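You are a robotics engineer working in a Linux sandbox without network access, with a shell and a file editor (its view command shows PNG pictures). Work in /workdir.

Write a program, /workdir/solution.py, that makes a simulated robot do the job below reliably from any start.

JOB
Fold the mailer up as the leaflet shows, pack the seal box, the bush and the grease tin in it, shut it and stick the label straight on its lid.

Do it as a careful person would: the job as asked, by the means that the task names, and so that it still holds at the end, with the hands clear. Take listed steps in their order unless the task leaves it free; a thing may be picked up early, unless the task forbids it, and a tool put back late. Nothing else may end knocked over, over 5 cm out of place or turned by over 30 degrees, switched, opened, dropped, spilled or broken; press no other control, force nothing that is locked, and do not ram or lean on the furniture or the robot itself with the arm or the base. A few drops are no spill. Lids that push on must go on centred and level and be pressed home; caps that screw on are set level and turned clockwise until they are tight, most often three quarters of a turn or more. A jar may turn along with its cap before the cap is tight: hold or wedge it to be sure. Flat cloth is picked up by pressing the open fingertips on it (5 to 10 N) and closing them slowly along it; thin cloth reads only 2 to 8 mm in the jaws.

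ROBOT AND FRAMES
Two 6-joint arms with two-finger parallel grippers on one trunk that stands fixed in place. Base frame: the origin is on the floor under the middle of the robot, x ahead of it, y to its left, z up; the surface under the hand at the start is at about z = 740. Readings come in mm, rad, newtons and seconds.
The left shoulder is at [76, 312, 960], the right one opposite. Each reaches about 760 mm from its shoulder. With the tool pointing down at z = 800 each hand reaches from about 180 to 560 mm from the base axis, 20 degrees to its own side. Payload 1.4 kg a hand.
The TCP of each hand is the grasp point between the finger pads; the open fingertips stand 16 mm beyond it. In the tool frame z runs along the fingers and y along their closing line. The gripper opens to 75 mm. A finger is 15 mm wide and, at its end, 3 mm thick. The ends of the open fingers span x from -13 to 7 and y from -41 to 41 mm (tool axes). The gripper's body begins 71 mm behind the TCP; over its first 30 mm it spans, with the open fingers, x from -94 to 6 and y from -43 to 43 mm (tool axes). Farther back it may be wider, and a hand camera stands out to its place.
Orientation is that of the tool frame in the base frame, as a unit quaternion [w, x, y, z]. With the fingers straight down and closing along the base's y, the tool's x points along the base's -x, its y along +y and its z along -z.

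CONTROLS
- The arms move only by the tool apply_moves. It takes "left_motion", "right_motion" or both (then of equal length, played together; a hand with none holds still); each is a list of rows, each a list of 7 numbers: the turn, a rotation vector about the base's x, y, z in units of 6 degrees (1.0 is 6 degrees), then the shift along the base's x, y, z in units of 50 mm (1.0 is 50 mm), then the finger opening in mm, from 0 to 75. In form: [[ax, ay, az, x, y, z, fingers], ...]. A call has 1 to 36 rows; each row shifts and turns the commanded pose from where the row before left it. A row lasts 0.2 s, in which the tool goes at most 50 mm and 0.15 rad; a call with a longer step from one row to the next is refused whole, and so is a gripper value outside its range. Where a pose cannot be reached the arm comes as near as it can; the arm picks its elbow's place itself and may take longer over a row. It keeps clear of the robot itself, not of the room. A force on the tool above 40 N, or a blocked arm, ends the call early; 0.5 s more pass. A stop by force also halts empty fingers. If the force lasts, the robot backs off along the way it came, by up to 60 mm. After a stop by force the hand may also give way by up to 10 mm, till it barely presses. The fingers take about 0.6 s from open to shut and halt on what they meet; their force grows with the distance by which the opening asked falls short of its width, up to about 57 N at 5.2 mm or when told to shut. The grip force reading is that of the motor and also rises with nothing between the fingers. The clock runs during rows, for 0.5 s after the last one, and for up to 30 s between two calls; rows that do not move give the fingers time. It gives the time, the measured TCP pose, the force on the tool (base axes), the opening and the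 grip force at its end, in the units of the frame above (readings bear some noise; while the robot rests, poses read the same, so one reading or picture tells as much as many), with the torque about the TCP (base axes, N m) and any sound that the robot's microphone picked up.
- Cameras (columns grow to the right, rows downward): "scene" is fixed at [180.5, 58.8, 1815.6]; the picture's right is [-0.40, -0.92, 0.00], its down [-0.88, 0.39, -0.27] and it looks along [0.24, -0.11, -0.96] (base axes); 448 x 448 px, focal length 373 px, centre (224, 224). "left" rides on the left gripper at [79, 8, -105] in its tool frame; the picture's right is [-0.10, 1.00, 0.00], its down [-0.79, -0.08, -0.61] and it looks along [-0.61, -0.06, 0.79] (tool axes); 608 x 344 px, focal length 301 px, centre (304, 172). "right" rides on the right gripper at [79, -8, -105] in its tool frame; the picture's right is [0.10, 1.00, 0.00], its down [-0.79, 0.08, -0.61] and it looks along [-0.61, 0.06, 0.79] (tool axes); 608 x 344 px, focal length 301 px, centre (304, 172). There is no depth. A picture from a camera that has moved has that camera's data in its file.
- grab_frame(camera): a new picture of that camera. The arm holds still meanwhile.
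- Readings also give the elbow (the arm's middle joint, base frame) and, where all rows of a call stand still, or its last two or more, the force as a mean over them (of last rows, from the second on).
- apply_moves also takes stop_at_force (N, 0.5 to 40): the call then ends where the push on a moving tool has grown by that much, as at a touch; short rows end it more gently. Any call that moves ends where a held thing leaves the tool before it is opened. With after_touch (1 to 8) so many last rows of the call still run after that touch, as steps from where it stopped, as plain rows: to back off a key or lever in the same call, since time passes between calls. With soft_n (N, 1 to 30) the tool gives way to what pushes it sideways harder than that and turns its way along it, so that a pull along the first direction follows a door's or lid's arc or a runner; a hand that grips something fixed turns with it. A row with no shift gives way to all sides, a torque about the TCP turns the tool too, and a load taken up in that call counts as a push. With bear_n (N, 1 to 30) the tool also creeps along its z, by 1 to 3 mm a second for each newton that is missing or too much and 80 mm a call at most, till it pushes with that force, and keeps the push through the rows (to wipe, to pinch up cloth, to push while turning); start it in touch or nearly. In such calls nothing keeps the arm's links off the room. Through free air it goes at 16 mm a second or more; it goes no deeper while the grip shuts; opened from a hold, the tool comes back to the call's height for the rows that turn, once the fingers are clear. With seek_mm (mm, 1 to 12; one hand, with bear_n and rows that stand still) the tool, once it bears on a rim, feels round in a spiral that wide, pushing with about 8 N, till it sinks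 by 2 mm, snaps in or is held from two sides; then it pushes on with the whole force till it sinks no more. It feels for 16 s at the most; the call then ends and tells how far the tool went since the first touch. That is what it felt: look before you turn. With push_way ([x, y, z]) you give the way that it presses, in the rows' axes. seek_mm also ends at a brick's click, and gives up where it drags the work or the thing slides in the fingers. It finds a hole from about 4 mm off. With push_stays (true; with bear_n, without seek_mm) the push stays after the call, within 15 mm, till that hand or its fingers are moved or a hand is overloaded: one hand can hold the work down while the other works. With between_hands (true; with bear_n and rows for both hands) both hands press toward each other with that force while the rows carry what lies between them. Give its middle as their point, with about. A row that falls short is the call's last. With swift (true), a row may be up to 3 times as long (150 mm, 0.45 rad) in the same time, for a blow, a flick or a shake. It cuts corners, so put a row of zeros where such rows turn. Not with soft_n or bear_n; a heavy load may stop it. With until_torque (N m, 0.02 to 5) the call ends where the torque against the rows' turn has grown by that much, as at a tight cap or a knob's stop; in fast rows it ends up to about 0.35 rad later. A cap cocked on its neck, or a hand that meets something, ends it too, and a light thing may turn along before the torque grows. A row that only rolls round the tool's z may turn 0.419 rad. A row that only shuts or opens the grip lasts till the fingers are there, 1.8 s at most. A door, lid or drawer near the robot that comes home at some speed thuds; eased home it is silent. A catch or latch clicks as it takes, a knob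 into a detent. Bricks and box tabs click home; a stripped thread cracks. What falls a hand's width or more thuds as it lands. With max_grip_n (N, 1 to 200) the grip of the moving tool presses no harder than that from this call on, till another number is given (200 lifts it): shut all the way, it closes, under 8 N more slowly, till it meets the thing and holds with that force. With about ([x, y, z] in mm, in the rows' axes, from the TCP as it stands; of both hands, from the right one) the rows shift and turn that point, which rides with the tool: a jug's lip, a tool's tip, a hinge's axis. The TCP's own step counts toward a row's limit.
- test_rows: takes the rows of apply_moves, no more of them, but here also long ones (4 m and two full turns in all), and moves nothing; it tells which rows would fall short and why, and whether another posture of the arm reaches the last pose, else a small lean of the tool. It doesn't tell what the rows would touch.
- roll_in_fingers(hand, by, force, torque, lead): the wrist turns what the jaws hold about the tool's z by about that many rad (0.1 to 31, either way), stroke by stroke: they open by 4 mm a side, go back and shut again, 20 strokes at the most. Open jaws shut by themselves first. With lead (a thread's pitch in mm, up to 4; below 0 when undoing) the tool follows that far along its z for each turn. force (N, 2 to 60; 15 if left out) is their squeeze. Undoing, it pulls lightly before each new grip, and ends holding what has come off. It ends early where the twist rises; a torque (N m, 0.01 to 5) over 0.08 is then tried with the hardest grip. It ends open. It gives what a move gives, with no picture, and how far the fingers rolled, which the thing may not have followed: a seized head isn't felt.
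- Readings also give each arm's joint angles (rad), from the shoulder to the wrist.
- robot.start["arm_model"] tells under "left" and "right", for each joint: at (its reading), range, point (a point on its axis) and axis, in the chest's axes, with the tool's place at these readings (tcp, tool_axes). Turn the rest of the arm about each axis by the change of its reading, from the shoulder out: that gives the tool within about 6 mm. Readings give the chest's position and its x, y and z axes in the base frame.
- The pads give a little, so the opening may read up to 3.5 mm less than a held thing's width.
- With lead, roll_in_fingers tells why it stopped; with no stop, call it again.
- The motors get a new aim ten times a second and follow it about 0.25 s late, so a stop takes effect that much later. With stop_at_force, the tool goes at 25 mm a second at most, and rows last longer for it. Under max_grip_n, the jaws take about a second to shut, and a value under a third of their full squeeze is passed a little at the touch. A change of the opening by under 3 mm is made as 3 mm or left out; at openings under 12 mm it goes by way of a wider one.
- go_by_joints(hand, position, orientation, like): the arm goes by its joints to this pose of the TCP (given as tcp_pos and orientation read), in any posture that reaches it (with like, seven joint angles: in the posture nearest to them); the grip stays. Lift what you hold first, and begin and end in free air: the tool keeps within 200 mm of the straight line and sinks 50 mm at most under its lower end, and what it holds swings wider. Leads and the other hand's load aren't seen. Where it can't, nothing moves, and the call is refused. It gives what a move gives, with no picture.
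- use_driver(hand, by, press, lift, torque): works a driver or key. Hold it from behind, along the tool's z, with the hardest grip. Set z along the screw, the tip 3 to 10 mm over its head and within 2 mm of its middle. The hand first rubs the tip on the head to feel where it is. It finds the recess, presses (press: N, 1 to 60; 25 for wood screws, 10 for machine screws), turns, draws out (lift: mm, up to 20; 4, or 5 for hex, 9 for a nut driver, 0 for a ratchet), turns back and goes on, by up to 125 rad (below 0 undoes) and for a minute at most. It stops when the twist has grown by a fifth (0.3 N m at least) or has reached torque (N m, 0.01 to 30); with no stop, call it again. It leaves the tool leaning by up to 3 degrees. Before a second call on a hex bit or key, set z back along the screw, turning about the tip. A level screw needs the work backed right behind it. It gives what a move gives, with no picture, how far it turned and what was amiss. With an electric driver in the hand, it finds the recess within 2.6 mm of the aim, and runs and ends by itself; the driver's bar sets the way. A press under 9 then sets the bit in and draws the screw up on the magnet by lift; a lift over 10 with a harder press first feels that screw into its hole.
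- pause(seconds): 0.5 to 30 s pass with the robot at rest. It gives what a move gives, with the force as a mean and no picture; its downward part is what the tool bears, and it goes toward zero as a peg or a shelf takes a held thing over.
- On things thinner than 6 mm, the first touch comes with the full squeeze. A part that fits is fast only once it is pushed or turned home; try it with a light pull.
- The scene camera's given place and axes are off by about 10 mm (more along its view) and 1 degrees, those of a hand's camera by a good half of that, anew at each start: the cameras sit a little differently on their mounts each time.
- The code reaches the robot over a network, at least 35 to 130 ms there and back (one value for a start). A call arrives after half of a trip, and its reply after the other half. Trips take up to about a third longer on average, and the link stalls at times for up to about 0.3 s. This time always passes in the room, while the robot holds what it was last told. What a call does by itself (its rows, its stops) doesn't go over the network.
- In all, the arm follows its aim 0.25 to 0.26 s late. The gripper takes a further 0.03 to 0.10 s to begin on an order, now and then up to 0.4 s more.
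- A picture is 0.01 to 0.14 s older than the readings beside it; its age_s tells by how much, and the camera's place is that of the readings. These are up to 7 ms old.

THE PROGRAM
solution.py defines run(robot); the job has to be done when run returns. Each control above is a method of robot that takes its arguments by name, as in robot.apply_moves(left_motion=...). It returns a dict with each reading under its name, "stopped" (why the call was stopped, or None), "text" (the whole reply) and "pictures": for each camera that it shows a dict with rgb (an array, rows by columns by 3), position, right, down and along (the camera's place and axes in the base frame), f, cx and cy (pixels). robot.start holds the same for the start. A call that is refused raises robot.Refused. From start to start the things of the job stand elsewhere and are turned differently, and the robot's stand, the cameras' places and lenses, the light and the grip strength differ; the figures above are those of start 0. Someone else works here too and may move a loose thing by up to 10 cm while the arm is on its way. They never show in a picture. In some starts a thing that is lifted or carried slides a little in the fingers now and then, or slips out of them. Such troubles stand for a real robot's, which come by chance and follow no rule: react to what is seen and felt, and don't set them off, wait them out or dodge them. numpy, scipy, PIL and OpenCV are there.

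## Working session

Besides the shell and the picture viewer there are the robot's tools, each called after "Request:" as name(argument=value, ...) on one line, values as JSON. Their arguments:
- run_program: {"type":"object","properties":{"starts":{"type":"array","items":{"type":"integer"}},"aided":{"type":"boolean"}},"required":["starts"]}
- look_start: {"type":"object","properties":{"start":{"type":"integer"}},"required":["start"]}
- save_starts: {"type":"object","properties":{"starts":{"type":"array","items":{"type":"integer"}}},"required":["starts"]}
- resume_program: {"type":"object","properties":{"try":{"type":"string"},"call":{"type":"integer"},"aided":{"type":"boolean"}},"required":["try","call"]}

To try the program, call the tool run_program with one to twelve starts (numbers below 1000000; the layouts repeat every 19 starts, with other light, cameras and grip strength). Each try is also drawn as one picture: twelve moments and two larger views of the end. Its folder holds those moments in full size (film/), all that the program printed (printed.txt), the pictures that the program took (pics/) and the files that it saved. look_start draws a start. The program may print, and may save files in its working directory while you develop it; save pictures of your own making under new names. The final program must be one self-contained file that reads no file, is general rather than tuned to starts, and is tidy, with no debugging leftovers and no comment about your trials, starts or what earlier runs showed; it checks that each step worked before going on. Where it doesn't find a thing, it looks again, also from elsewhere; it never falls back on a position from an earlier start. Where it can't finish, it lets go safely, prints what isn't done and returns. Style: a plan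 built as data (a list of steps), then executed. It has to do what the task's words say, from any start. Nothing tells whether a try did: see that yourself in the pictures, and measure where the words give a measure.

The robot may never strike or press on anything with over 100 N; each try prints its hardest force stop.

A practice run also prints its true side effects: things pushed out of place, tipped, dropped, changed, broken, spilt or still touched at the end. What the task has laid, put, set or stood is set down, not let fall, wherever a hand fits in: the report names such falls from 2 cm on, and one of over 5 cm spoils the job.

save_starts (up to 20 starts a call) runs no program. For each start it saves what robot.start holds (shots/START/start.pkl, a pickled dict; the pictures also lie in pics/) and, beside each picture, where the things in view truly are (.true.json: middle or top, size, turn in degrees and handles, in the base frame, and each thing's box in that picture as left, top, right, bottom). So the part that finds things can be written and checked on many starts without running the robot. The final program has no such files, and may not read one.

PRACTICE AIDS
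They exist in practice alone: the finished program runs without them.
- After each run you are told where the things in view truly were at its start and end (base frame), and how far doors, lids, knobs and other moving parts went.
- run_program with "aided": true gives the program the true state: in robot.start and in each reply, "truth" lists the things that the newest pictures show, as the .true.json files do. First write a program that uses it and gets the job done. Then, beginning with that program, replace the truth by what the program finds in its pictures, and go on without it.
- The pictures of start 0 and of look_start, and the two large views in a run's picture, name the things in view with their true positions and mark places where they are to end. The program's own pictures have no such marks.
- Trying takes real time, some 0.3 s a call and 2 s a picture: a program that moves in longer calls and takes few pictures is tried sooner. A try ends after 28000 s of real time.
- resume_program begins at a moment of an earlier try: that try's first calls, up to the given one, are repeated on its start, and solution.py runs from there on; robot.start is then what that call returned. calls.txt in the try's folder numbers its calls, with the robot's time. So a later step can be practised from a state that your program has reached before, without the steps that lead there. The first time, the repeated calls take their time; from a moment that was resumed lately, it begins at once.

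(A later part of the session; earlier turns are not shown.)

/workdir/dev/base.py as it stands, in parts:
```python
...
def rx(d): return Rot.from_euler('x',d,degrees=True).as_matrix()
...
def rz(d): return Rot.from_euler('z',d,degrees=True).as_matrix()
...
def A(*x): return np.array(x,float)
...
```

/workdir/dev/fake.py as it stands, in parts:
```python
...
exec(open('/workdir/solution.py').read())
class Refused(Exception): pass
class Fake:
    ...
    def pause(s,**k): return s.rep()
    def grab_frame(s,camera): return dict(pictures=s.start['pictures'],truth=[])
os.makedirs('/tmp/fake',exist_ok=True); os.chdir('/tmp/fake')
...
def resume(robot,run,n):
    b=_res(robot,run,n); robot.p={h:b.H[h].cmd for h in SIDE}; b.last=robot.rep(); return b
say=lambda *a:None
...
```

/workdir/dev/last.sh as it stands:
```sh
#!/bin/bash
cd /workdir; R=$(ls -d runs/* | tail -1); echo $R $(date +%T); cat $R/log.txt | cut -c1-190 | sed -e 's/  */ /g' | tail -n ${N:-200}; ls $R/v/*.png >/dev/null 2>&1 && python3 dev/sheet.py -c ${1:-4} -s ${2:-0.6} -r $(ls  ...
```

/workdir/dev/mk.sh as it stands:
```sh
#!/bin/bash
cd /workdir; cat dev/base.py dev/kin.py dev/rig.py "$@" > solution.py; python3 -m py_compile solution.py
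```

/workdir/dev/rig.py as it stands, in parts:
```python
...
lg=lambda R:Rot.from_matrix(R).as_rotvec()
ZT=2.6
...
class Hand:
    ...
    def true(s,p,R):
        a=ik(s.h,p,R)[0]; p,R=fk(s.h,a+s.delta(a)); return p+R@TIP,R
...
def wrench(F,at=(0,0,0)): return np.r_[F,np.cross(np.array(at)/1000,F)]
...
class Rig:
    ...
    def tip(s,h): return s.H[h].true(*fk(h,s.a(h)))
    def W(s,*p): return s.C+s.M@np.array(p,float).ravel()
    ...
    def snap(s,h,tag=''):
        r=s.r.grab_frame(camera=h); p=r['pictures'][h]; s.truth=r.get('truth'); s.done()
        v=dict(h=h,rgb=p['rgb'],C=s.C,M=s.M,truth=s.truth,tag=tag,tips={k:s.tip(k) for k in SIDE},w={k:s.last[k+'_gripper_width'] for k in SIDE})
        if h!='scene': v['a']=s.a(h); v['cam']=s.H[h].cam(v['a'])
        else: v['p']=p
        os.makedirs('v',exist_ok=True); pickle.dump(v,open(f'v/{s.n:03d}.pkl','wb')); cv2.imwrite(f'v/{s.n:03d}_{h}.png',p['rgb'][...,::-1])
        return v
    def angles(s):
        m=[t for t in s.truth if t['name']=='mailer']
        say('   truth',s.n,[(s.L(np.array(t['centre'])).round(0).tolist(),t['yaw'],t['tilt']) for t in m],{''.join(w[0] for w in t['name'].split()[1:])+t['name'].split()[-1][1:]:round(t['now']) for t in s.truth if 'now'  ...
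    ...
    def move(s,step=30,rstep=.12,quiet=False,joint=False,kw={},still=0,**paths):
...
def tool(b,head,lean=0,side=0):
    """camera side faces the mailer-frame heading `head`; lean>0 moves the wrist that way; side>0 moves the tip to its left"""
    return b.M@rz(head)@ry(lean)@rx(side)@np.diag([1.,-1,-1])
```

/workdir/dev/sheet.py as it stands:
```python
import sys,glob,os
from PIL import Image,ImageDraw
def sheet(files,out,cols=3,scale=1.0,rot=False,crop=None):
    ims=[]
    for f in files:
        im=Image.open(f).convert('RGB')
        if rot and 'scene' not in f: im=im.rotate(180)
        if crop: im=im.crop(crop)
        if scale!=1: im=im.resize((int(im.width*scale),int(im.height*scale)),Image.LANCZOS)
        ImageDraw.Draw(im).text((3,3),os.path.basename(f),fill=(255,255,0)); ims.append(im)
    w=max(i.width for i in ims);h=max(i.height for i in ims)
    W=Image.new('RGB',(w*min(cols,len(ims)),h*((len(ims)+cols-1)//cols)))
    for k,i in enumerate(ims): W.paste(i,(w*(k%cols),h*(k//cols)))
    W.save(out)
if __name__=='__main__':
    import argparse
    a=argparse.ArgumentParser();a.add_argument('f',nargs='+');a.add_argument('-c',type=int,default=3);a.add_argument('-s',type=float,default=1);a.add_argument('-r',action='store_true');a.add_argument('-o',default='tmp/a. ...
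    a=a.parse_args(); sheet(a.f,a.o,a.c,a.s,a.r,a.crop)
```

View /workdir/tmp/a.png

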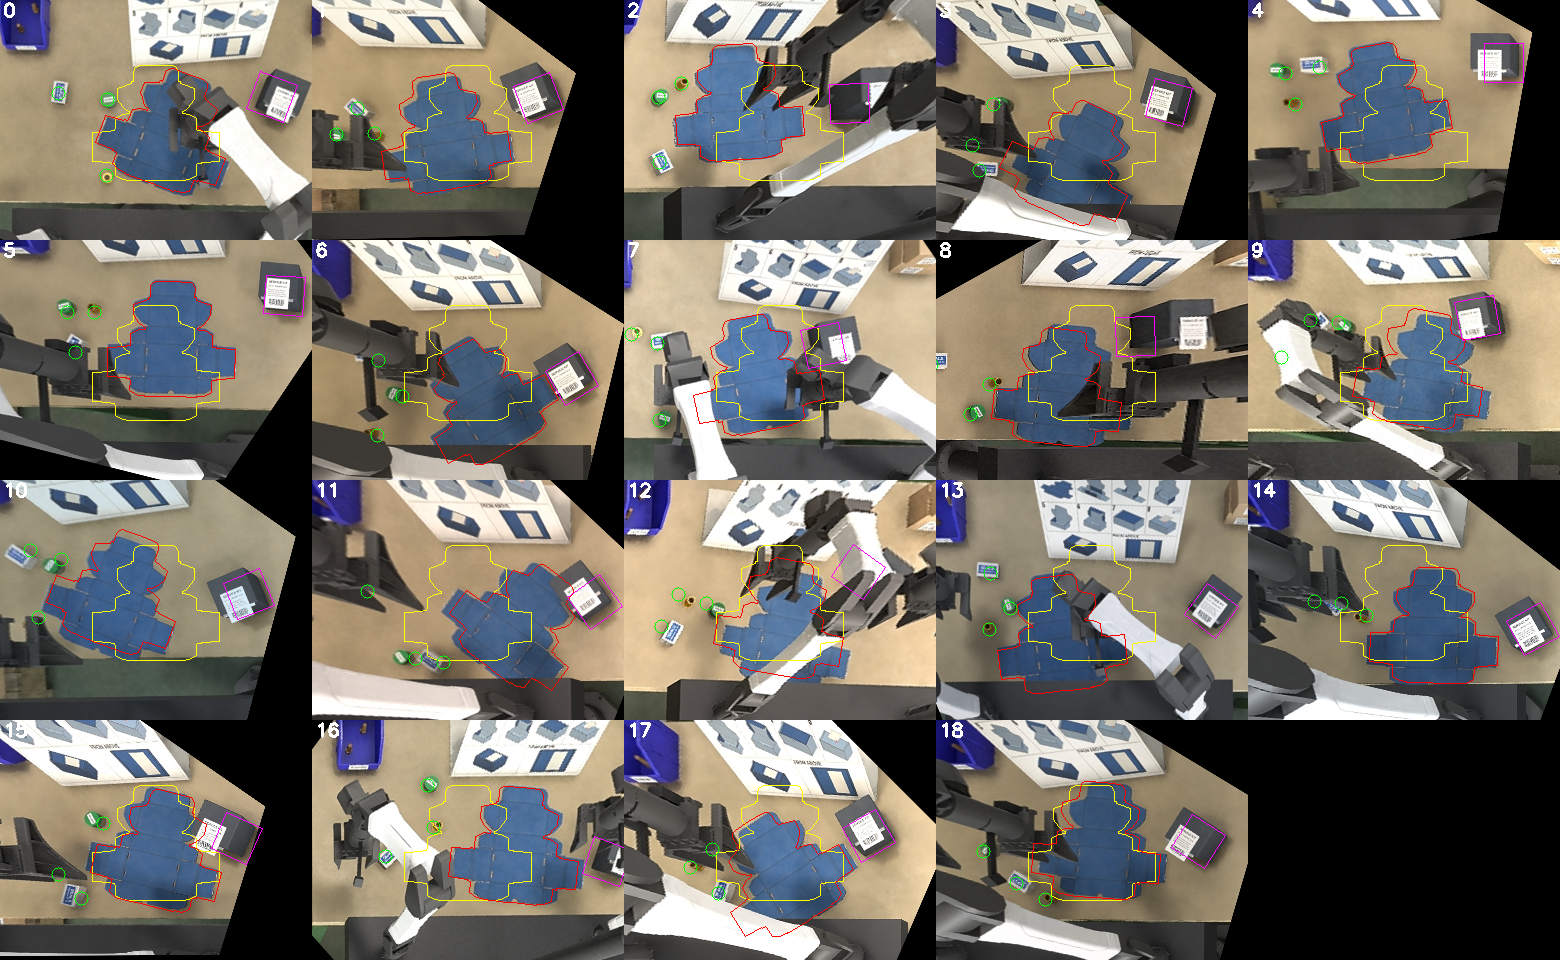

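```bash
cd /workdir; cat > dev/ops.py <<'E'
def now(b,*n): return [round(t['now'],1) for k in n for t in b.truth if t['name']=='mailer '+k]
def sync(b,off=A(3,-2,0)):
    b.snap('scene'); m=[t for t in b.truth if t['name']=='mailer'][0]
    if not hasattr(b,'off'): b.off=b.W(off)-A(*m['centre'][:2],740); b.dyaw=np.degrees(lg(b.M))[2]-m['yaw']
    b.C=A(*m['centre'][:2],740)+b.off; b.M=rz(m['yaw']+b.dyaw); b.angles()
def force(b,h): return b.M.T@np.array(b.last[h+'_ft_force'])
def pinch(b,h,edge,head,sgn,lean,N,G,tilts,name,gap=3,rstep=.14):
    R=tool(b,head,lean,3*sgn); out=R[:,1]*sgn; c=b.W(*edge,1.3)+out*(gap-37.5); c[2]=b.W(0,0,2)[2]
    b.move(**{h:[(c+A(0,0,60),R,75,np.zeros(3)),(c+A(0,0,15),)]},quiet=True,kw=dict(max_grip_n=G))
    b.move(**{h:[(c,),(None,None,None,wrench(A(0,0,-N),-out*12))]},step=5,still=1,quiet=True)
    b.move(**{h:[(None,None,0)]}); b.snap(h)
    w=b.last[h+'_gripper_width']; t,R=b.tip(h); f=b.H[h].goal[0]-R[:,1]*sgn*w/2; f[2]=c[2]+1
    for s in tilts:
        R=tool(b,head,lean,-s*sgn); o=R[:,1]*sgn*w/2
        b.move(**{h:[(f+o,R,0,wrench(A(0,0,-N),-o))]},rstep=rstep,quiet=True); w=b.last[h+'_gripper_width']
        say(s,now(b,*name),w,force(b,h),b.M.T@np.array(b.last[h+'_torque'])*100)
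    t=b.H[h].goal[0]; b.snap(h)
    b.move(**{h:[(None,None,None,np.zeros(3)),(t+A(0,0,12),tool(b,head,lean,-s*sgn*.8),75),(t+A(0,0,70),tool(b,head,lean))]},step=15,quiet=True)
def hold(b,h,uv,R,N=12,g=60):
    b.move(**{h:[(b.W(*uv,60),R,g,np.zeros(3)),(b.W(*uv,12),)]},quiet=True)
    b.move(**{h:[(b.W(*uv,ZT),),(None,None,None,A(0,0,-N))]},step=6,quiet=True)
def lift(b,h,dz=60):
    b.move(**{h:[(None,None,None,np.zeros(3)),(b.H[h].goal[0]+A(0,0,dz),)]},quiet=True)
E
cat > dev/e10.py <<'E'
def run(robot):
    b=resume(robot,'010_start5',35)
    for H in b.H.values(): H.goal=H.true(*H.cmd)
    sync(b); h='right'
    b.move(right=[(b.W(0,0,90),tool(b,-90))],joint=True,quiet=True)
    hold(b,h,(0,0),tool(b,-90),8,75)
    b.move(right=[(A(360,-20,b.W(0,0,ZT)[2]),rz(-90)@b.M.T@tool(b,-90))],step=12); lift(b,h)
    sync(b)
    pinch(b,h,(129.2,177),-90,-1,0,25,10,(0,5,10,15,20,25,30),['right lid wing','lid','back wall'],gap=5)
    sync(b); b.snap(h)
E
dev/mk.sh dev/ops.py dev/e10.py; sed -i "s/def grab_frame(s,camera): return dict(pictures=s.start\['pictures'\],truth=\[\])/def grab_frame(s,camera): return dict(pictures=s.start['pictures'],truth=[dict(name='mailer',centre=POSE.pop(0) if len(POSE)>1 else POSE[0],yaw=-90,tilt=0)] if camera=='scene' else [])/; s/^class Refused/POSE=eval(sys.argv[2]) if len(sys.argv)>2 else [[360,-20,741]]\nclass Refused/" dev/fake.py; python3 dev/fake.py 5 '[[440,-51,741],[360,-20,741]]'
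```

```text
Traceback (most recent call last):
  File "/workdir/dev/fake.py", line 32, in <module>
    run(Fake(int(sys.argv[1]))); print('dry ok')
    ~~~^^^^^^^^^^^^^^^^^^^^^^^^
  File "<string>", line 286, in run
  File "<string>", line 263, in pinch
  File "<string>", line 195, in move
  File "<string>", line 190, in rows
RuntimeError: right out of reach [ 528.6 -122.4  801.4] [ 19.7  79.  -76.3  85.    5.   21.2]
```

```bash
cd /workdir; sed -i "s/pinch(b,h,(129.2,177),-90,-1,0,25,10,(0,5,10,15,20,25,30),\['right lid wing','lid','back wall'\],gap=5)/pinch(b,h,(104,109.6),0,-1,0,25,10,(0,5,10,15,20,25,30,35),['right back ear','back wall'],gap=4)/; s/A(360,-20,/A(390,-20,/" dev/e10.py; dev/mk.sh dev/ops.py dev/e10.py; python3 dev/fake.py 5 '[[440,-51,741],[390,-20,741]]'
```

```text
dry ok
```

Request:
resume_program(try="010_start5", call=35, aided=true)

```text
start 5: the program ran to its end; ended at 92 s after 23 calls; force stops 0; side effects: none; picture: runs/025_start5/film.png
truly, at the start (base frame, mm): mailer middle [440.0, -51.0, 741.0], turned -91.0 degrees; seal box middle [476.0, 268.0, 748.0], turned -32.0 degrees; mailer inside top [444.0, -51.0, 743.0], turned -91.0 degrees; bush middle [608.0, 206.0, 749.0], turned 171.0 degrees; grease tin middle [608.0, 294.0, 749.0], turned -75.0 degrees; label middle [626.0, -426.0, 815.0], turned -94.0 degrees; mailer front wall middle [357.0, -50.0, 741.0], turned to 0.0 degrees (shut 90.0, open 0.0); mailer right front ear middle [357.0, -161.0, 741.0], turned to -0.0 degrees (shut 90.0, open 0.0); mailer left front ear middle [359.0, 61.0, 741.0], turned to -0.0 degrees (shut 90.0, open 0.0); mailer right outer wall middle [439.0, -171.0, 741.0], turned to -0.0 degrees (shut 90.0, open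 0.0); mailer right wall top middle [438.0, -204.0, 741.0], turned to 0.0 degrees (shut 90.0, open 0.0); mailer left outer wall middle [441.0, 70.0, 741.0], turned to -0.0 degrees (shut 90.0, open 0.0); mailer right inner wall middle [438.0, -236.0, 741.0], turned to 0.0 degrees (shut 90.0, open 0.0); mailer left wall top middle [442.0, 103.0, 741.0], turned to 0.0 degrees (shut 90.0, open 0.0); mailer back wall middle [524.0, -51.0, 741.0], turned to -0.0 degrees (shut 90.0, open 0.0); mailer right back ear middle [521.0, -163.0, 741.0], turned to 0.0 degrees (shut 90.0, open 0.0)
truly, at the end (base frame, mm): mailer middle [421.0, -30.0, 742.0], turned -91.0 degrees; mailer inside top [425.0, -30.0, 743.0], turned -91.0 degrees; bush middle [608.0, 206.0, 749.0], turned 171.0 degrees; label middle [626.0, -426.0, 815.0], turned -94.0 degrees; mailer right back ear middle [500.0, -143.0, 749.0], turned to 1.1 degrees (shut 90.0, open 0.0); mailer right lid wing middle [581.0, -134.0, 768.0], turned to 0.0 degrees (shut 90.0, open 0.0); mailer right outer wall middle [418.0, -151.0, 742.0], turned to -0.0 degrees (shut 90.0, open 0.0); mailer right wall top middle [418.0, -183.0, 742.0], turned to 0.0 degrees (shut 90.0, open 0.0); mailer back wall middle [503.0, -32.0, 749.0], turned to 14.1 degrees (shut 90.0, open 0.0); mailer right inner wall middle [417.0, -216.0, 742.0], turned to 0.0 degrees (shut 90.0, open 0.0); mailer lid middle [583.0, -33.0, 768.0], turned to -0.7 degrees (shut 90.0, open 0.0); mailer right front ear middle [336.0, -139.0, 742.0], turned to 0.4 degrees (shut 90.0, open 0.0); mailer tuck flap middle [659.0, -35.0, 786.0], turned to 0.0 degrees (shut 90.0, open 0.0); mailer front wall middle [337.0, -28.0, 742.0], turned to 0.1 degrees (shut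 90.0, open 0.0); mailer left back ear middle [504.0, 79.0, 748.0], turned to 0.0 degrees (shut 90.0, open 0.0); mailer left lid wing middle [585.0, 68.0, 768.0], turned to 0.0 degrees (shut 90.0, open 0.0)
truly, parts that move: mailer front wall turns from 90 (shut) to 0 (open) degrees: 0 at the start, 0 to 0.1 on the way, 0.1 at the end; mailer right front ear turns from 90 (shut) to 0 (open) degrees: -0 at the start, -0 to 0.4 on the way, 0.4 at the end; mailer left front ear turns from 90 (shut) to 0 (open) degrees: -0 at the start, -0 to -0 on the way, 0 at the end; mailer right outer wall turns from 90 (shut) to 0 (open) degrees: -0 at the start, -0 to 0.3 on the way, -0 at the end; mailer right wall top turns from 90 (shut) to 0 (open) degrees: 0 at the start, 0 to 0 on the way, 0 at the end; mailer left outer wall turns from 90 (shut) to 0 (open) degrees: -0 at the start, -0 to -0 on the way, 0 at the end; mailer right inner wall turns from 90 (shut) to 0 (open) degrees: 0 at the start, 0 to 0 on the way, 0 at the end; mailer left wall top turns from 90 (shut) to 0 (open) degrees: 0 at the start, 0 to 0 on the way, 0 at the end
```

```bash
cd /workdir; dev/last.sh 3 0.8 6
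```

```text
runs/025_start5 21:42:44
 truth 36 [([-4.0, 7.0, 2.0], -91.0, 0)] {}
40 r t 63.5 goal [-34. -43.2 2.6] err [10.2 23.8 0.6] rot [ 3.3 -0.7 -1.3] F [ 1.7 5.1 11.6] w 74.5
 truth 40 [([-21.0, -8.0, 2.0], -91.0, 0)] {}
 truth 42 [([-4.0, 7.0, 3.0], -91.0, 0)] {}
45 r t 77.7 goal [104. 76.1 2. ] err [-0.1 -0.8 -7.3] rot [ 0.3 -1.4 0. ] F [-0.6 -0.8 28.3] w 69.8
 truth 45 [([-3.0, 8.0, 3.0], -91.0, 0)] {}
0 [-0.1, 2.4] 69.8 [-1.9 2.1 28. ] [-114. -1.4 -12. ]
5 [0.2, 9.2] 69.0 [-1.9 3. 29.1] [-120.9 -11.5 -15. ]
10 [1.6, 15.1] 68.6 [-2.8 3. 29.4] [-131. -0.6 -38. ]
15 [3.3, 21.2] 68.2 [-2.2 2.8 29.7] [-118. -1.5 -3. ]
20 [3.8, 27.8] 67.5 [-0.7 0.4 27.4] [-101.1 3.7 -9. ]
25 [4.3, 34.0] 66.7 [-1.8 0.1 27.9] [-85.1 8.9 -5. ]
30 [4.5, 41.3] 65.1 [-1.3 -0.9 30.2] [-81.2 17. -4. ]
35 [4.7, 47.4] 63.6 [-1.4 -0.7 27.2] [-62.1 6.2 -2. ]
 truth 57 [([-4.0, 7.0, 3.0], -91.0, 0)] {'rbear': 1, 'bwall': 14, 'lid': -1}
```

View /workdir/tmp/a.png

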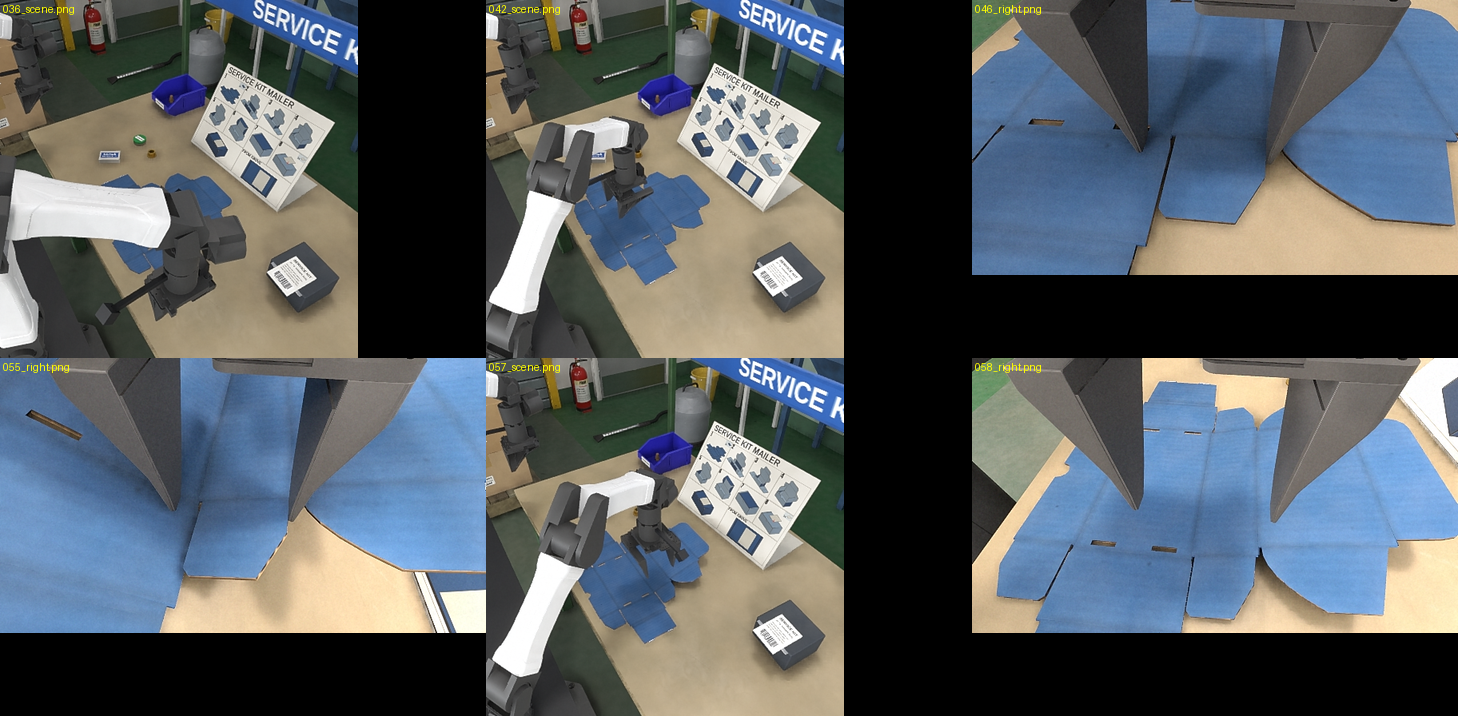

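```bash
cd /workdir; cat > dev/e11.py <<'E'
def run(robot):
    b=resume(robot,'025_start5',58); h='right'; names=['right lid wing','lid','back wall']
    R=tool(b,-90,0,-42); d=b.M.T@R[:,2]
    def at(th):
        c,s=np.cos(np.radians(th)),np.sin(np.radians(th)); e=A(0,c,s); n=A(0,s,-c)
        k=np.interp(th,[14,50,90],[20,35,60]); p=A(129,54,1.5)+e*123+n*7
        p=p+d*k if th<90 else A(np.interp(th,[90,120],[89,65]),54,1.5)+e*np.interp(th,[90,120],[78,85])+n*7
        return b.W(p)-R[:,0]*-7,R,0,b.M@(-n*np.interp(th,[10,30],[0,1.2]))
    b.move(right=[(b.W(170,165,70),R,0),(b.W(150,170,14),)],left=[(b.W(-60,-28,90),tool(b,180,30),44)],quiet=True,joint=False)
    hold(b,'left',(-45,-28),tool(b,180,30),15,44)
    prev=13
    for top in(14,30,50,70,90,100):
        b.move(right=[at(t) for t in np.linspace(prev,top,3)],step=12,quiet=True); prev=top; say(top,now(b,*names),force(b,h),b.M.T@(b.tip(h)[0]-b.H[h].goal[0]))
        if top in(14,70): b.snap(h)
    sync(b)
    b.move(right=[at(t)[:3]+(np.zeros(3),) for t in np.linspace(100,35,8)],step=15,quiet=True); say('back',now(b,*names))
    lift(b,'left',40); hold(b,'left',(-178,0),tool(b,180,30),15,75); prev=35
    for top in(70,100,120,140,155,165,172):
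        b.move(right=[at(t) for t in np.linspace(prev,top,4)],step=12,quiet=True); prev=top; say(top,now(b,*names),force(b,h),b.M.T@(b.tip(h)[0]-b.H[h].goal[0]))
        if top in(120,172): sync(b)
    b.move(right=[at(t)[:3]+(np.zeros(3),) for t in np.linspace(172,70,12)],step=15,quiet=True); sync(b)
E
dev/mk.sh dev/ops.py dev/e11.py; python3 dev/fake.py 5 '[[421,-30,741]]'
```

```text
Traceback (most recent call last):
  File "/workdir/dev/fake.py", line 32, in <module>
    run(Fake(int(sys.argv[1]))); print('dry ok')
    ~~~^^^^^^^^^^^^^^^^^^^^^^^^
  File "<string>", line 286, in run
  File "<string>", line 195, in move
  File "<string>", line 190, in rows
RuntimeError: right out of reach [ 576.7 -205.5  809.4] [ 15.   76.6 -76.3  92.3  17.5 -45.2]
```

```bash
cd /workdir; python3 - <<'E'
s=open('dev/e11.py').read()
s=s.replace("    R=tool(b,-90,0,-42); d=b.M.T@R[:,2]\n    def at(th):\n","    def at(th):\n        R=tool(b,-90,np.interp(th,[14,70],[22,0]),-42); d=b.M.T@R[:,2]\n").replace("e*123+n*7","e*116+n*7").replace("[(b.W(170,165,70),R,0),(b.W(150,170,14),)]","[(b.W(165,150,70),at(14)[1],0),(b.W(150,165,14),)]")
open('dev/e11.py','w').write(s)
E
dev/mk.sh dev/ops.py dev/e11.py; python3 dev/fake.py 5 '[[421,-30,741]]'
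```

```text
dry ok
```

Request:
resume_program(try="025_start5", call=58, aided=true)

```text
start 5: the program ran to its end; ended at 135 s after 27 calls; force stops 0; side effects: pk mailer left inner is still touched; picture: runs/026_start5/film.png
truly, at the start (base frame, mm): mailer middle [440.0, -51.0, 741.0], turned -91.0 degrees; seal box middle [476.0, 268.0, 748.0], turned -32.0 degrees; mailer inside top [444.0, -51.0, 743.0], turned -91.0 degrees; bush middle [608.0, 206.0, 749.0], turned 171.0 degrees; grease tin middle [608.0, 294.0, 749.0], turned -75.0 degrees; label middle [626.0, -426.0, 815.0], turned -94.0 degrees; mailer front wall middle [357.0, -50.0, 741.0], turned to 0.0 degrees (shut 90.0, open 0.0); mailer right front ear middle [357.0, -161.0, 741.0], turned to -0.0 degrees (shut 90.0, open 0.0); mailer left front ear middle [359.0, 61.0, 741.0], turned to -0.0 degrees (shut 90.0, open 0.0); mailer right outer wall middle [439.0, -171.0, 741.0], turned to -0.0 degrees (shut 90.0, open 0.0); mailer right wall top middle [438.0, -204.0, 741.0], turned to 0.0 degrees (shut 90.0, open 0.0); mailer left outer wall middle [441.0, 70.0, 741.0], turned to -0.0 degrees (shut 90.0, open 0.0); mailer right inner wall middle [438.0, -236.0, 741.0], turned to 0.0 degrees (shut 90.0, open 0.0); mailer left wall top middle [442.0, 103.0, 741.0], turned to 0.0 degrees (shut 90.0, open 0.0); mailer back wall middle [524.0, -51.0, 741.0], turned to -0.0 degrees (shut 90.0, open 0.0); mailer right back ear middle [521.0, -163.0, 741.0], turned to 0.0 degrees (shut 90.0, open 0.0)
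truly, at the end (base frame, mm): mailer middle [421.0, -30.0, 742.0], turned -91.0 degrees; seal box middle [476.0, 268.0, 748.0], turned -32.0 degrees; bush middle [608.0, 206.0, 749.0], turned 171.0 degrees; grease tin middle [608.0, 294.0, 749.0], turned -75.0 degrees; label middle [626.0, -426.0, 815.0], turned -94.0 degrees; mailer left inner wall middle [424.0, 156.0, 741.0], turned to 0.2 degrees (shut 90.0, open 0.0); mailer left wall top middle [424.0, 123.0, 741.0], turned to -0.2 degrees (shut 90.0, open 0.0); mailer left outer wall middle [423.0, 91.0, 742.0], turned to -0.0 degrees (shut 90.0, open 0.0); mailer right lid wing middle [579.0, -133.0, 778.0], turned to 11.5 degrees (shut 90.0, open 0.0); mailer right back ear middle [500.0, -142.0, 750.0], turned to 1.1 degrees (shut 90.0, open 0.0); mailer left front ear middle [341.0, 83.0, 742.0], turned to 0.0 degrees (shut 90.0, open 0.0); mailer left back ear middle [504.0, 80.0, 750.0], turned to 0.0 degrees (shut 90.0, open 0.0); mailer right outer wall middle [419.0, -150.0, 742.0], turned to 0.0 degrees (shut 90.0, open 0.0); mailer back wall middle [503.0, -31.0, 750.0], turned to 16.6 degrees (shut 90.0, open 0.0); mailer lid middle [582.0, -33.0, 773.0], turned to -0.1 degrees (shut 90.0, open 0.0); mailer right wall top middle [418.0, -183.0, 742.0], turned to 0.0 degrees (shut 90.0, open 0.0)
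truly, parts that move: mailer front wall turns from 90 (shut) to 0 (open) degrees: 0 at the start, 0 to 0.1 on the way, 0.1 at the end; mailer right front ear turns from 90 (shut) to 0 (open) degrees: -0 at the start, -0 to 0.4 on the way, 0.4 at the end; mailer left front ear turns from 90 (shut) to 0 (open) degrees: -0 at the start, -0 to -0 on the way, 0 at the end; mailer right outer wall turns from 90 (shut) to 0 (open) degrees: -0 at the start, -0 to 0.3 on the way, 0 at the end; mailer right wall top turns from 90 (shut) to 0 (open) degrees: 0 at the start, 0 to 0 on the way, 0 at the end; mailer left outer wall turns from 90 (shut) to 0 (open) degrees: -0 at the start, -0 to -0 on the way, -0 at the end; mailer right inner wall turns from 90 (shut) to 0 (open) degrees: 0 at the start, 0 to 0 on the way, -0 at the end; mailer left wall top turns from 90 (shut) to 0 (open) degrees: 0 at the start, -0.2 to 0 on the way, -0.2 at the end
```

```bash
cd /workdir; dev/last.sh 3 0.8 6
```

```text
runs/026_start5 21:48:17
14 [-1.6, -0.7, 14.0] [ 1.1 -0.1 0.1] [4.7 2.3 1.7]
30 [4.8, -0.5, 22.3] [ 1.2 -2.1 -0.1] [ 8.5 3.2 -0.7]
50 [11.7, 2.6, 30.7] [ 3.3 5.3 -0.9] [14.1 12.7 -3.5]
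70 [11.5, -0.1, 16.6] [-0.7 2.8 -1.2] [ 2. -1. -4.2]
90 [11.5, 16.6] [ 1.1 2.7 -0.1] [ 2.4 -6.3 -7. ]
100 [11.5, 16.6] [ 0.4 1.9 -0.9] [ 1.4 -6.7 -7.6]
 truth 70 [([-4.0, 7.0, 2.0], -91.0, 0)] {'rbear': 1, 'bwall': 17, 'rlwing': 12}
back [11.5, -0.1, 16.6]
70 [11.5, -0.1, 16.6] [-0.2 3.2 -1. ] [-0.3 -5.2 -3.5]
100 [11.5, 16.6] [-0. 3.5 -2.1] [-0.7 -7.3 -3.5]
120 [16.6] [ 0.2 0.2 -0.5] [ 0.7 -6.6 -5.2]
 truth 78 [([-4.0, 7.0, 3.0], -91.0, 0)] {'rbear': 1, 'bwall': 17}
140 [] [-0.4 0.8 -0.1] [ 0.7 -6.4 -5.9]
155 [] [-0. 0.8 0.6] [ 0.8 -4.2 -4.1]
165 [] [0.1 0.4 0.7] [ 1. -2.3 -2.2]
172 [] [ 0.4 0.8 -0.6] [ 0.7 -1.3 -3.5]
 truth 83 [([-4.0, 7.0, 3.0], -91.0, 0)] {}
 truth 85 [([-4.0, 7.0, 3.0], -91.0, 0)] {'rlwing': 12, 'rbear': 1, 'bwall': 17}
```

View /workdir/tmp/a.png

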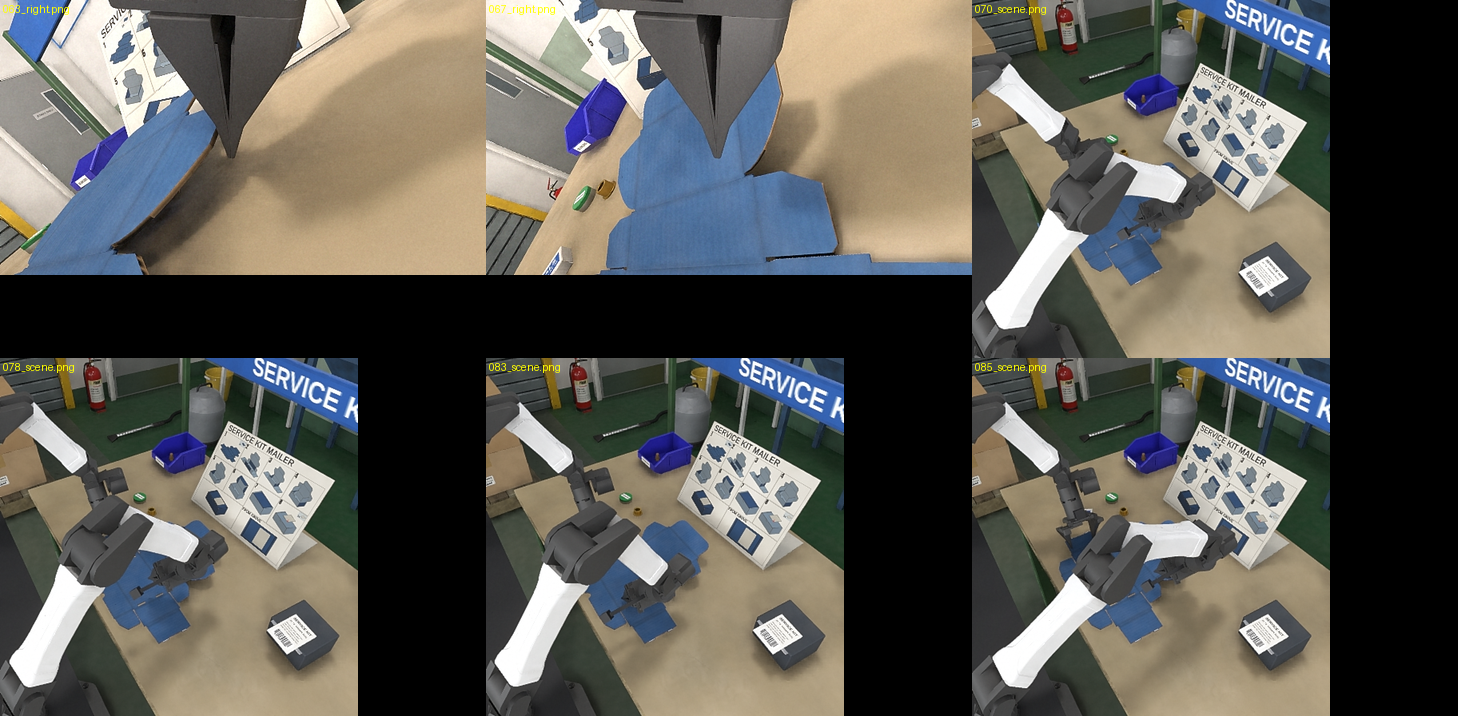

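```bash
cd /workdir; python3 - <<'E'
s=open('dev/e11.py').read()
a=s.index("        k=np.interp"); z=s.index("    b.move(right=[(b.W(165")
s=s[:a]+"""        p=A(80,54,1.5)+e*np.interp(th,[14,60,100],[105,105,95])+n*4+d*np.interp(th,[14,25],[20,35])
        return b.W(p),R,0,b.M@(-n*np.interp(th,[14,30],[0,1.5]))
"""+s[z:]
s=s.replace("[14,70],[22,0]","[14,70],[20,0]").replace("b.W(150,165,14)","b.W(150,160,10)")
open('dev/e11.py','w').write(s)
E
dev/mk.sh dev/ops.py dev/e11.py; python3 dev/fake.py 5 '[[421,-30,741]]'
```

```text
dry ok
```

Request:
resume_program(try="025_start5", call=58, aided=true)

```text
start 5: the program crashed; ended at 110 s after 12 calls; force stops 0; side effects: pk mailer is still touched; picture: runs/027_start5/film.png
truly, at the start (base frame, mm): mailer middle [440.0, -51.0, 741.0], turned -91.0 degrees; seal box middle [476.0, 268.0, 748.0], turned -32.0 degrees; mailer inside top [444.0, -51.0, 743.0], turned -91.0 degrees; bush middle [608.0, 206.0, 749.0], turned 171.0 degrees; grease tin middle [608.0, 294.0, 749.0], turned -75.0 degrees; label middle [626.0, -426.0, 815.0], turned -94.0 degrees; mailer front wall middle [357.0, -50.0, 741.0], turned to 0.0 degrees (shut 90.0, open 0.0); mailer right front ear middle [357.0, -161.0, 741.0], turned to -0.0 degrees (shut 90.0, open 0.0); mailer left front ear middle [359.0, 61.0, 741.0], turned to -0.0 degrees (shut 90.0, open 0.0); mailer right outer wall middle [439.0, -171.0, 741.0], turned to -0.0 degrees (shut 90.0, open 0.0); mailer right wall top middle [438.0, -204.0, 741.0], turned to 0.0 degrees (shut 90.0, open 0.0); mailer left outer wall middle [441.0, 70.0, 741.0], turned to -0.0 degrees (shut 90.0, open 0.0); mailer right inner wall middle [438.0, -236.0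, 741.0], turned to 0.0 degrees (shut 90.0, open 0.0); mailer left wall top middle [442.0, 103.0, 741.0], turned to 0.0 degrees (shut 90.0, open 0.0); mailer back wall middle [524.0, -51.0, 741.0], turned to -0.0 degrees (shut 90.0, open 0.0); mailer right back ear middle [521.0, -163.0, 741.0], turned to 0.0 degrees (shut 90.0, open 0.0)
truly, at the end (base frame, mm): mailer middle [431.0, -22.0, 741.0], turned -83.0 degrees; seal box middle [476.0, 268.0, 748.0], turned -32.0 degrees; mailer inside top [435.0, -21.0, 743.0], turned -83.0 degrees; bush middle [608.0, 206.0, 749.0], turned 171.0 degrees; grease tin middle [608.0, 294.0, 749.0], turned -75.0 degrees; label middle [626.0, -426.0, 815.0], turned -94.0 degrees; mailer front wall middle [348.0, -32.0, 742.0], turned to 0.1 degrees (shut 90.0, open 0.0); mailer left outer wall middle [416.0, 98.0, 742.0], turned to 0.0 degrees (shut 90.0, open 0.0); mailer right outer wall middle [446.0, -141.0, 742.0], turned to 0.0 degrees (shut 90.0, open 0.0); mailer left front ear middle [336.0, 78.0, 742.0], turned to 0.0 degrees (shut 90.0, open 0.0); mailer right back ear middle [525.0, -122.0, 750.0], turned to 1.1 degrees (shut 90.0, open 0.0); mailer right wall top middle [450.0, -174.0, 742.0], turned to 0.0 degrees (shut 90.0, open 0.0); mailer left wall top middle [412.0, 130.0, 742.0], turned to -0.0 degrees (shut 90.0, open 0.0); mailer back wall middle [512.0, -12.0, 750.0], turned to 17.2 degrees (shut 90.0, open 0.0); mailer right front ear middle [363.0, -142.0, 742.0], turned to 0.4 degrees (shut 90.0, open 0.0); mailer left back ear middle [497.0, 98.0, 750.0], turned to 0.0 degrees (shut 90.0, open 0.0)
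truly, parts that move: mailer front wall turns from 90 (shut) to 0 (open) degrees: 0 at the start, 0 to 0.1 on the way, 0.1 at the end; mailer right front ear turns from 90 (shut) to 0 (open) degrees: -0 at the start, -0 to 0.4 on the way, 0.4 at the end; mailer left front ear turns from 90 (shut) to 0 (open) degrees: -0 at the start, -0 to -0 on the way, 0 at the end; mailer right outer wall turns from 90 (shut) to 0 (open) degrees: -0 at the start, -0 to -0 on the way, 0 at the end; mailer right wall top turns from 90 (shut) to 0 (open) degrees: 0 at the start, 0 to 0 on the way, 0 at the end; mailer left outer wall turns from 90 (shut) to 0 (open) degrees: -0 at the start, -0 to -0 on the way, 0 at the end; mailer right inner wall turns from 90 (shut) to 0 (open) degrees: 0 at the start, 0 to 0 on the way, 0 at the end; mailer left wall top turns from 90 (shut) to 0 (open) degrees: 0 at the start, 0 to 0 on the way, -0 at the end
Traceback (most recent call last):
  File "solution.py", line 292, in run
    b.move(right=[at(t)[:3]+(np.zeros(3),) for t in np.linspace(100,35,8)],step=15,quiet=True); say('back',now(b,*names))
    ~~~~~~^^^^^^^^^^^^^^^^^^^^^^^^^^^^^^^^^^^^^^^^^^^^^^^^^^^^^^^^^^^^^^^^^^^^^^^^^^^^^^^^^^^^
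  File "solution.py", line 195, in move
    rows={h:s.rows(h,p,step,rstep,joint) for h,p in paths.items()}; n=max(map(len,rows.values()))+still
            ~~~~~~^^^^^^^^^^^^^^^^^^^^^^
  File "solution.py", line 190, in rows
    if margin(h,a)<0.02: raise RuntimeError(f'{h} out of reach {T} {np.degrees(a)}')
                         ^^^^^^^^^^^^^^^^^^^^^^^^^^^^^^^^^^^^^^^^^^^^^^^^^^^^^^^^^^^
RuntimeError: right out of reach [536.4 -68.1 805.9] [ 11.7  83.4 -76.4  75.7  44.4   7. ]
```

```bash
cd /workdir; dev/last.sh 3 0.8 6
```

```text
runs/027_start5 21:49:52
14 [-2.9, -0.7, 16.3] [4.9 1.6 1.2] [26.9 14.6 -4.2]
30 [11.4, -0.4, 23.0] [ 4.9 -3.2 0. ] [27. 19.9 2.1]
50 [43.8, 1.4, 24.0] [ 2.9 2.1 -1.9] [16.7 11.1 -3.6]
70 [18.4, 0.2, 17.2] [ 0.1 3.3 -0.5] [-0.3 -6.3 -3.9]
90 [18.4, 17.2] [ 0.5 2.5 -0.2] [ 0.1 -10. -6. ]
100 [17.2] [-0.2 1.2 -0.5] [ 0.1 -10.6 -6.2]
 truth 70 [([-3.0, 8.0, 2.0], -83.0, 0)] {'rbear': 1, 'bwall': 17}
```

View /workdir/tmp/a.png

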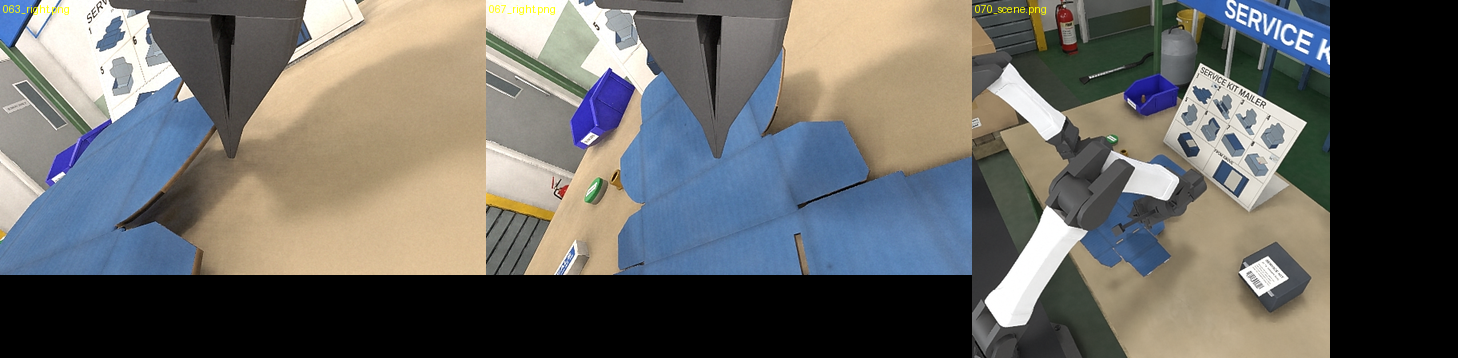

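```bash
cd /workdir; cat > dev/e12.py <<'E'
def run(robot):
    b=resume(robot,'010_start5',35)
    for H in b.H.values(): H.goal=H.true(*H.cmd)
    sync(b); h='right'
    b.move(right=[(b.W(0,0,90),tool(b,-90))],joint=True,quiet=True)
    hold(b,h,(0,0),tool(b,-90),8,75); T=A(375,-10,b.W(0,0,ZT)[2]); d=T-b.H[h].goal[0]; d/=np.linalg.norm(d)
    b.move(right=[(None,None,None,d*4.5+A(0,0,-8)),(T,rz(-90)@b.M.T@tool(b,-90)),(None,None,None,A(0,0,-8))],step=12); lift(b,h)
    sync(b)
    pinch(b,h,(104,109.6),0,-1,0,25,10,(0,10,20,30,40),['right back ear','back wall'],gap=4)
    sync(b); h='left'; names=['left lid wing','lid','back wall']
    hold(b,'right',(45,-18),tool(b,0,30),15,60)
    def spat(th,s=28,drop=0):
        R=b.M@rx(np.interp(th,[40,105],[0,40]))@b.M.T@tool(b,-90,12,58); c,sn=np.cos(np.radians(th)),np.sin(np.radians(th)); e=A(0,c,sn); n=A(0,sn,-c)
        return b.W(A(-129,54,1.5)+e*112+n*drop)+R[:,2]*s-R[:,1]*37.5,R,75,b.M@(-n*np.interp(th,[17,30],[0,1.3]))
    b.move(left=[(spat(17,-25)[0]+A(-20,0,40),spat(17)[1],75)],joint=True,quiet=True)
    b.move(left=[spat(17,-25,12),(spat(17,25,8))],step=15,quiet=True); b.snap(h); prev=17
    for top in(30,50,70,90,105):
        b.move(left=[spat(t) for t in np.linspace(prev,top,3)],step=12,quiet=True); prev=top; say(top,now(b,*names),force(b,h),b.M.T@(b.tip(h)[0]-b.H[h].goal[0]))
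        if top in(70,): b.snap(h)
    sync(b)
    b.move(left=[spat(t)[:3]+(np.zeros(3),) for t in np.linspace(105,45,8)]+[spat(45,-30)[:3]],step=15,quiet=True); sync(b); b.snap(h)
E
dev/mk.sh dev/ops.py dev/e12.py; python3 dev/fake.py 5 '[[440,-51,741],[375,-10,741]]'
```

```text
dry ok
```

Request:
resume_program(try="010_start5", call=35, aided=true)

```text
start 5: the program ran to its end; ended at 92 s after 21 calls; force stops 0; side effects: pk mailer is still touched; pk mailer right inner is still touched; picture: runs/028_start5/film.png
truly, at the start (base frame, mm): mailer middle [440.0, -51.0, 741.0], turned -91.0 degrees; seal box middle [476.0, 268.0, 748.0], turned -32.0 degrees; mailer inside top [444.0, -51.0, 743.0], turned -91.0 degrees; bush middle [608.0, 206.0, 749.0], turned 171.0 degrees; grease tin middle [608.0, 294.0, 749.0], turned -75.0 degrees; label middle [626.0, -426.0, 815.0], turned -94.0 degrees; mailer front wall middle [357.0, -50.0, 741.0], turned to 0.0 degrees (shut 90.0, open 0.0); mailer right front ear middle [357.0, -161.0, 741.0], turned to -0.0 degrees (shut 90.0, open 0.0); mailer left front ear middle [359.0, 61.0, 741.0], turned to -0.0 degrees (shut 90.0, open 0.0); mailer right outer wall middle [439.0, -171.0, 741.0], turned to -0.0 degrees (shut 90.0, open 0.0); mailer right wall top middle [438.0, -204.0, 741.0], turned to 0.0 degrees (shut 90.0, open 0.0); mailer left outer wall middle [441.0, 70.0, 741.0], turned to -0.0 degrees (shut 90.0, open 0.0); mailer right inner wall middle [438.0, -236.0, 741.0], turned to 0.0 degrees (shut 90.0, open 0.0); mailer left wall top middle [442.0, 103.0, 741.0], turned to 0.0 degrees (shut 90.0, open 0.0); mailer back wall middle [524.0, -51.0, 741.0], turned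 to -0.0 degrees (shut 90.0, open 0.0); mailer right back ear middle [521.0, -163.0, 741.0], turned to 0.0 degrees (shut 90.0, open 0.0)
truly, at the end (base frame, mm): mailer middle [408.0, 51.0, 741.0], turned -94.0 degrees; seal box middle [484.0, 279.0, 748.0], turned -34.0 degrees; mailer inside top [412.0, 51.0, 743.0], turned -94.0 degrees; bush middle [608.0, 206.0, 749.0], turned 171.0 degrees; grease tin middle [608.0, 294.0, 749.0], turned -75.0 degrees; label middle [626.0, -426.0, 815.0], turned -94.0 degrees; mailer right outer wall middle [401.0, -69.0, 742.0], turned to 0.0 degrees (shut 90.0, open 0.0); mailer right back ear middle [482.0, -65.0, 750.0], turned to 0.5 degrees (shut 90.0, open 0.0); mailer right wall top middle [398.0, -102.0, 742.0], turned to 0.0 degrees (shut 90.0, open 0.0); mailer right inner wall middle [396.0, -134.0, 742.0], turned to -0.0 degrees (shut 90.0, open 0.0); mailer back wall middle [490.0, 46.0, 751.0], turned to 18.1 degrees (shut 90.0, open 0.0); mailer right front ear middle [319.0, -55.0, 742.0], turned to 0.8 degrees (shut 90.0, open 0.0); mailer right lid wing middle [562.0, -60.0, 776.0], turned to 0.0 degrees (shut 90.0, open 0.0); mailer front wall middle [325.0, 56.0, 742.0], turned to 0.1 degrees (shut 90.0, open 0.0); mailer lid middle [568.0, 41.0, 775.0], turned to -0.7 degrees (shut 90.0, open 0.0); mailer left back ear middle [496.0, 157.0, 750.0], turned to 0.0 degrees (shut 90.0, open 0.0)
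truly, parts that move: mailer front wall turns from 90 (shut) to 0 (open) degrees: 0 at the start, 0 to 0.1 on the way, 0.1 at the end; mailer right front ear turns from 90 (shut) to 0 (open) degrees: -0 at the start, -0 to 0.8 on the way, 0.8 at the end; mailer left front ear turns from 90 (shut) to 0 (open) degrees: -0 at the start, -0 to -0 on the way, 0 at the end; mailer right outer wall turns from 90 (shut) to 0 (open) degrees: -0 at the start, -0 to 0.9 on the way, 0 at the end; mailer right wall top turns from 90 (shut) to 0 (open) degrees: 0 at the start, 0 to 0.1 on the way, 0 at the end; mailer left outer wall turns from 90 (shut) to 0 (open) degrees: -0 at the start, -0 to -0 on the way, 0 at the end; mailer right inner wall turns from 90 (shut) to 0 (open) degrees: 0 at the start, 0 to 0 on the way, -0 at the end; mailer left wall top turns from 90 (shut) to 0 (open) degrees: 0 at the start, 0 to 0 on the way, -0 at the end
```

```bash
cd /workdir; dev/last.sh 3 0.7 6
```

```text
runs/028_start5 21:54:11
 truth 36 [([-4.0, 7.0, 2.0], -91.0, 0)] {}
40 r t 64.9 goal [-43.8 -58.3 2.6] err [ 3.5 8. -0.2] rot [ 1. 0.1 -0.4] F [-0.8 3.8 10.2] w 74.9
 truth 40 [([-32.0, -34.0, 2.0], -91.0, 0)] {}
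 truth 42 [([-4.0, 7.0, 3.0], -91.0, 0)] {}
45 r t 79.1 goal [104. 76.1 2. ] err [ 0.9 -0.7 -6.9] rot [ 0.2 -1.2 -0.1] F [-1. -0.6 28.8] w 69.4
 truth 45 [([-4.0, 8.0, 3.0], -91.0, 0)] {}
0 [0.1, 2.5] 69.4 [-3.9 4. 29.1] [-114.9 -10.4 -13. ]
10 [5.5, 14.7] 68.6 [-2.4 2.7 29.3] [-121.9 -11.5 -5. ]
20 [8.2, 26.7] 67.5 [-2.3 1.4 28.6] [-109.1 7.6 -2. ]
30 [8.8, 39.6] 65.5 [-1.1 -0.6 28. ] [-73.1 7.1 -7. ]
40 [8.7, 51.1] 60.5 [-1.6 0.3 25.6] [-36.9 -4.5 -4. ]
!! 53 stopped in row 5 (right hand): the held thing left the tool; the commanded pose is now the measured one ['stopped in row 5 (right hand): the held thing left the tool; the commanded pos
 truth 54 [([-4.0, 7.0, 3.0], -91.0, 0)] {'bwall': 16, 'rfear': 1, 'lid': -1}
!! 56 None ["right hand out of reach, approached as far as the arm can: row 4 (row 4: the arm would meet the robot's body; short by 11.0 mm and 0.035 rad)"]
```

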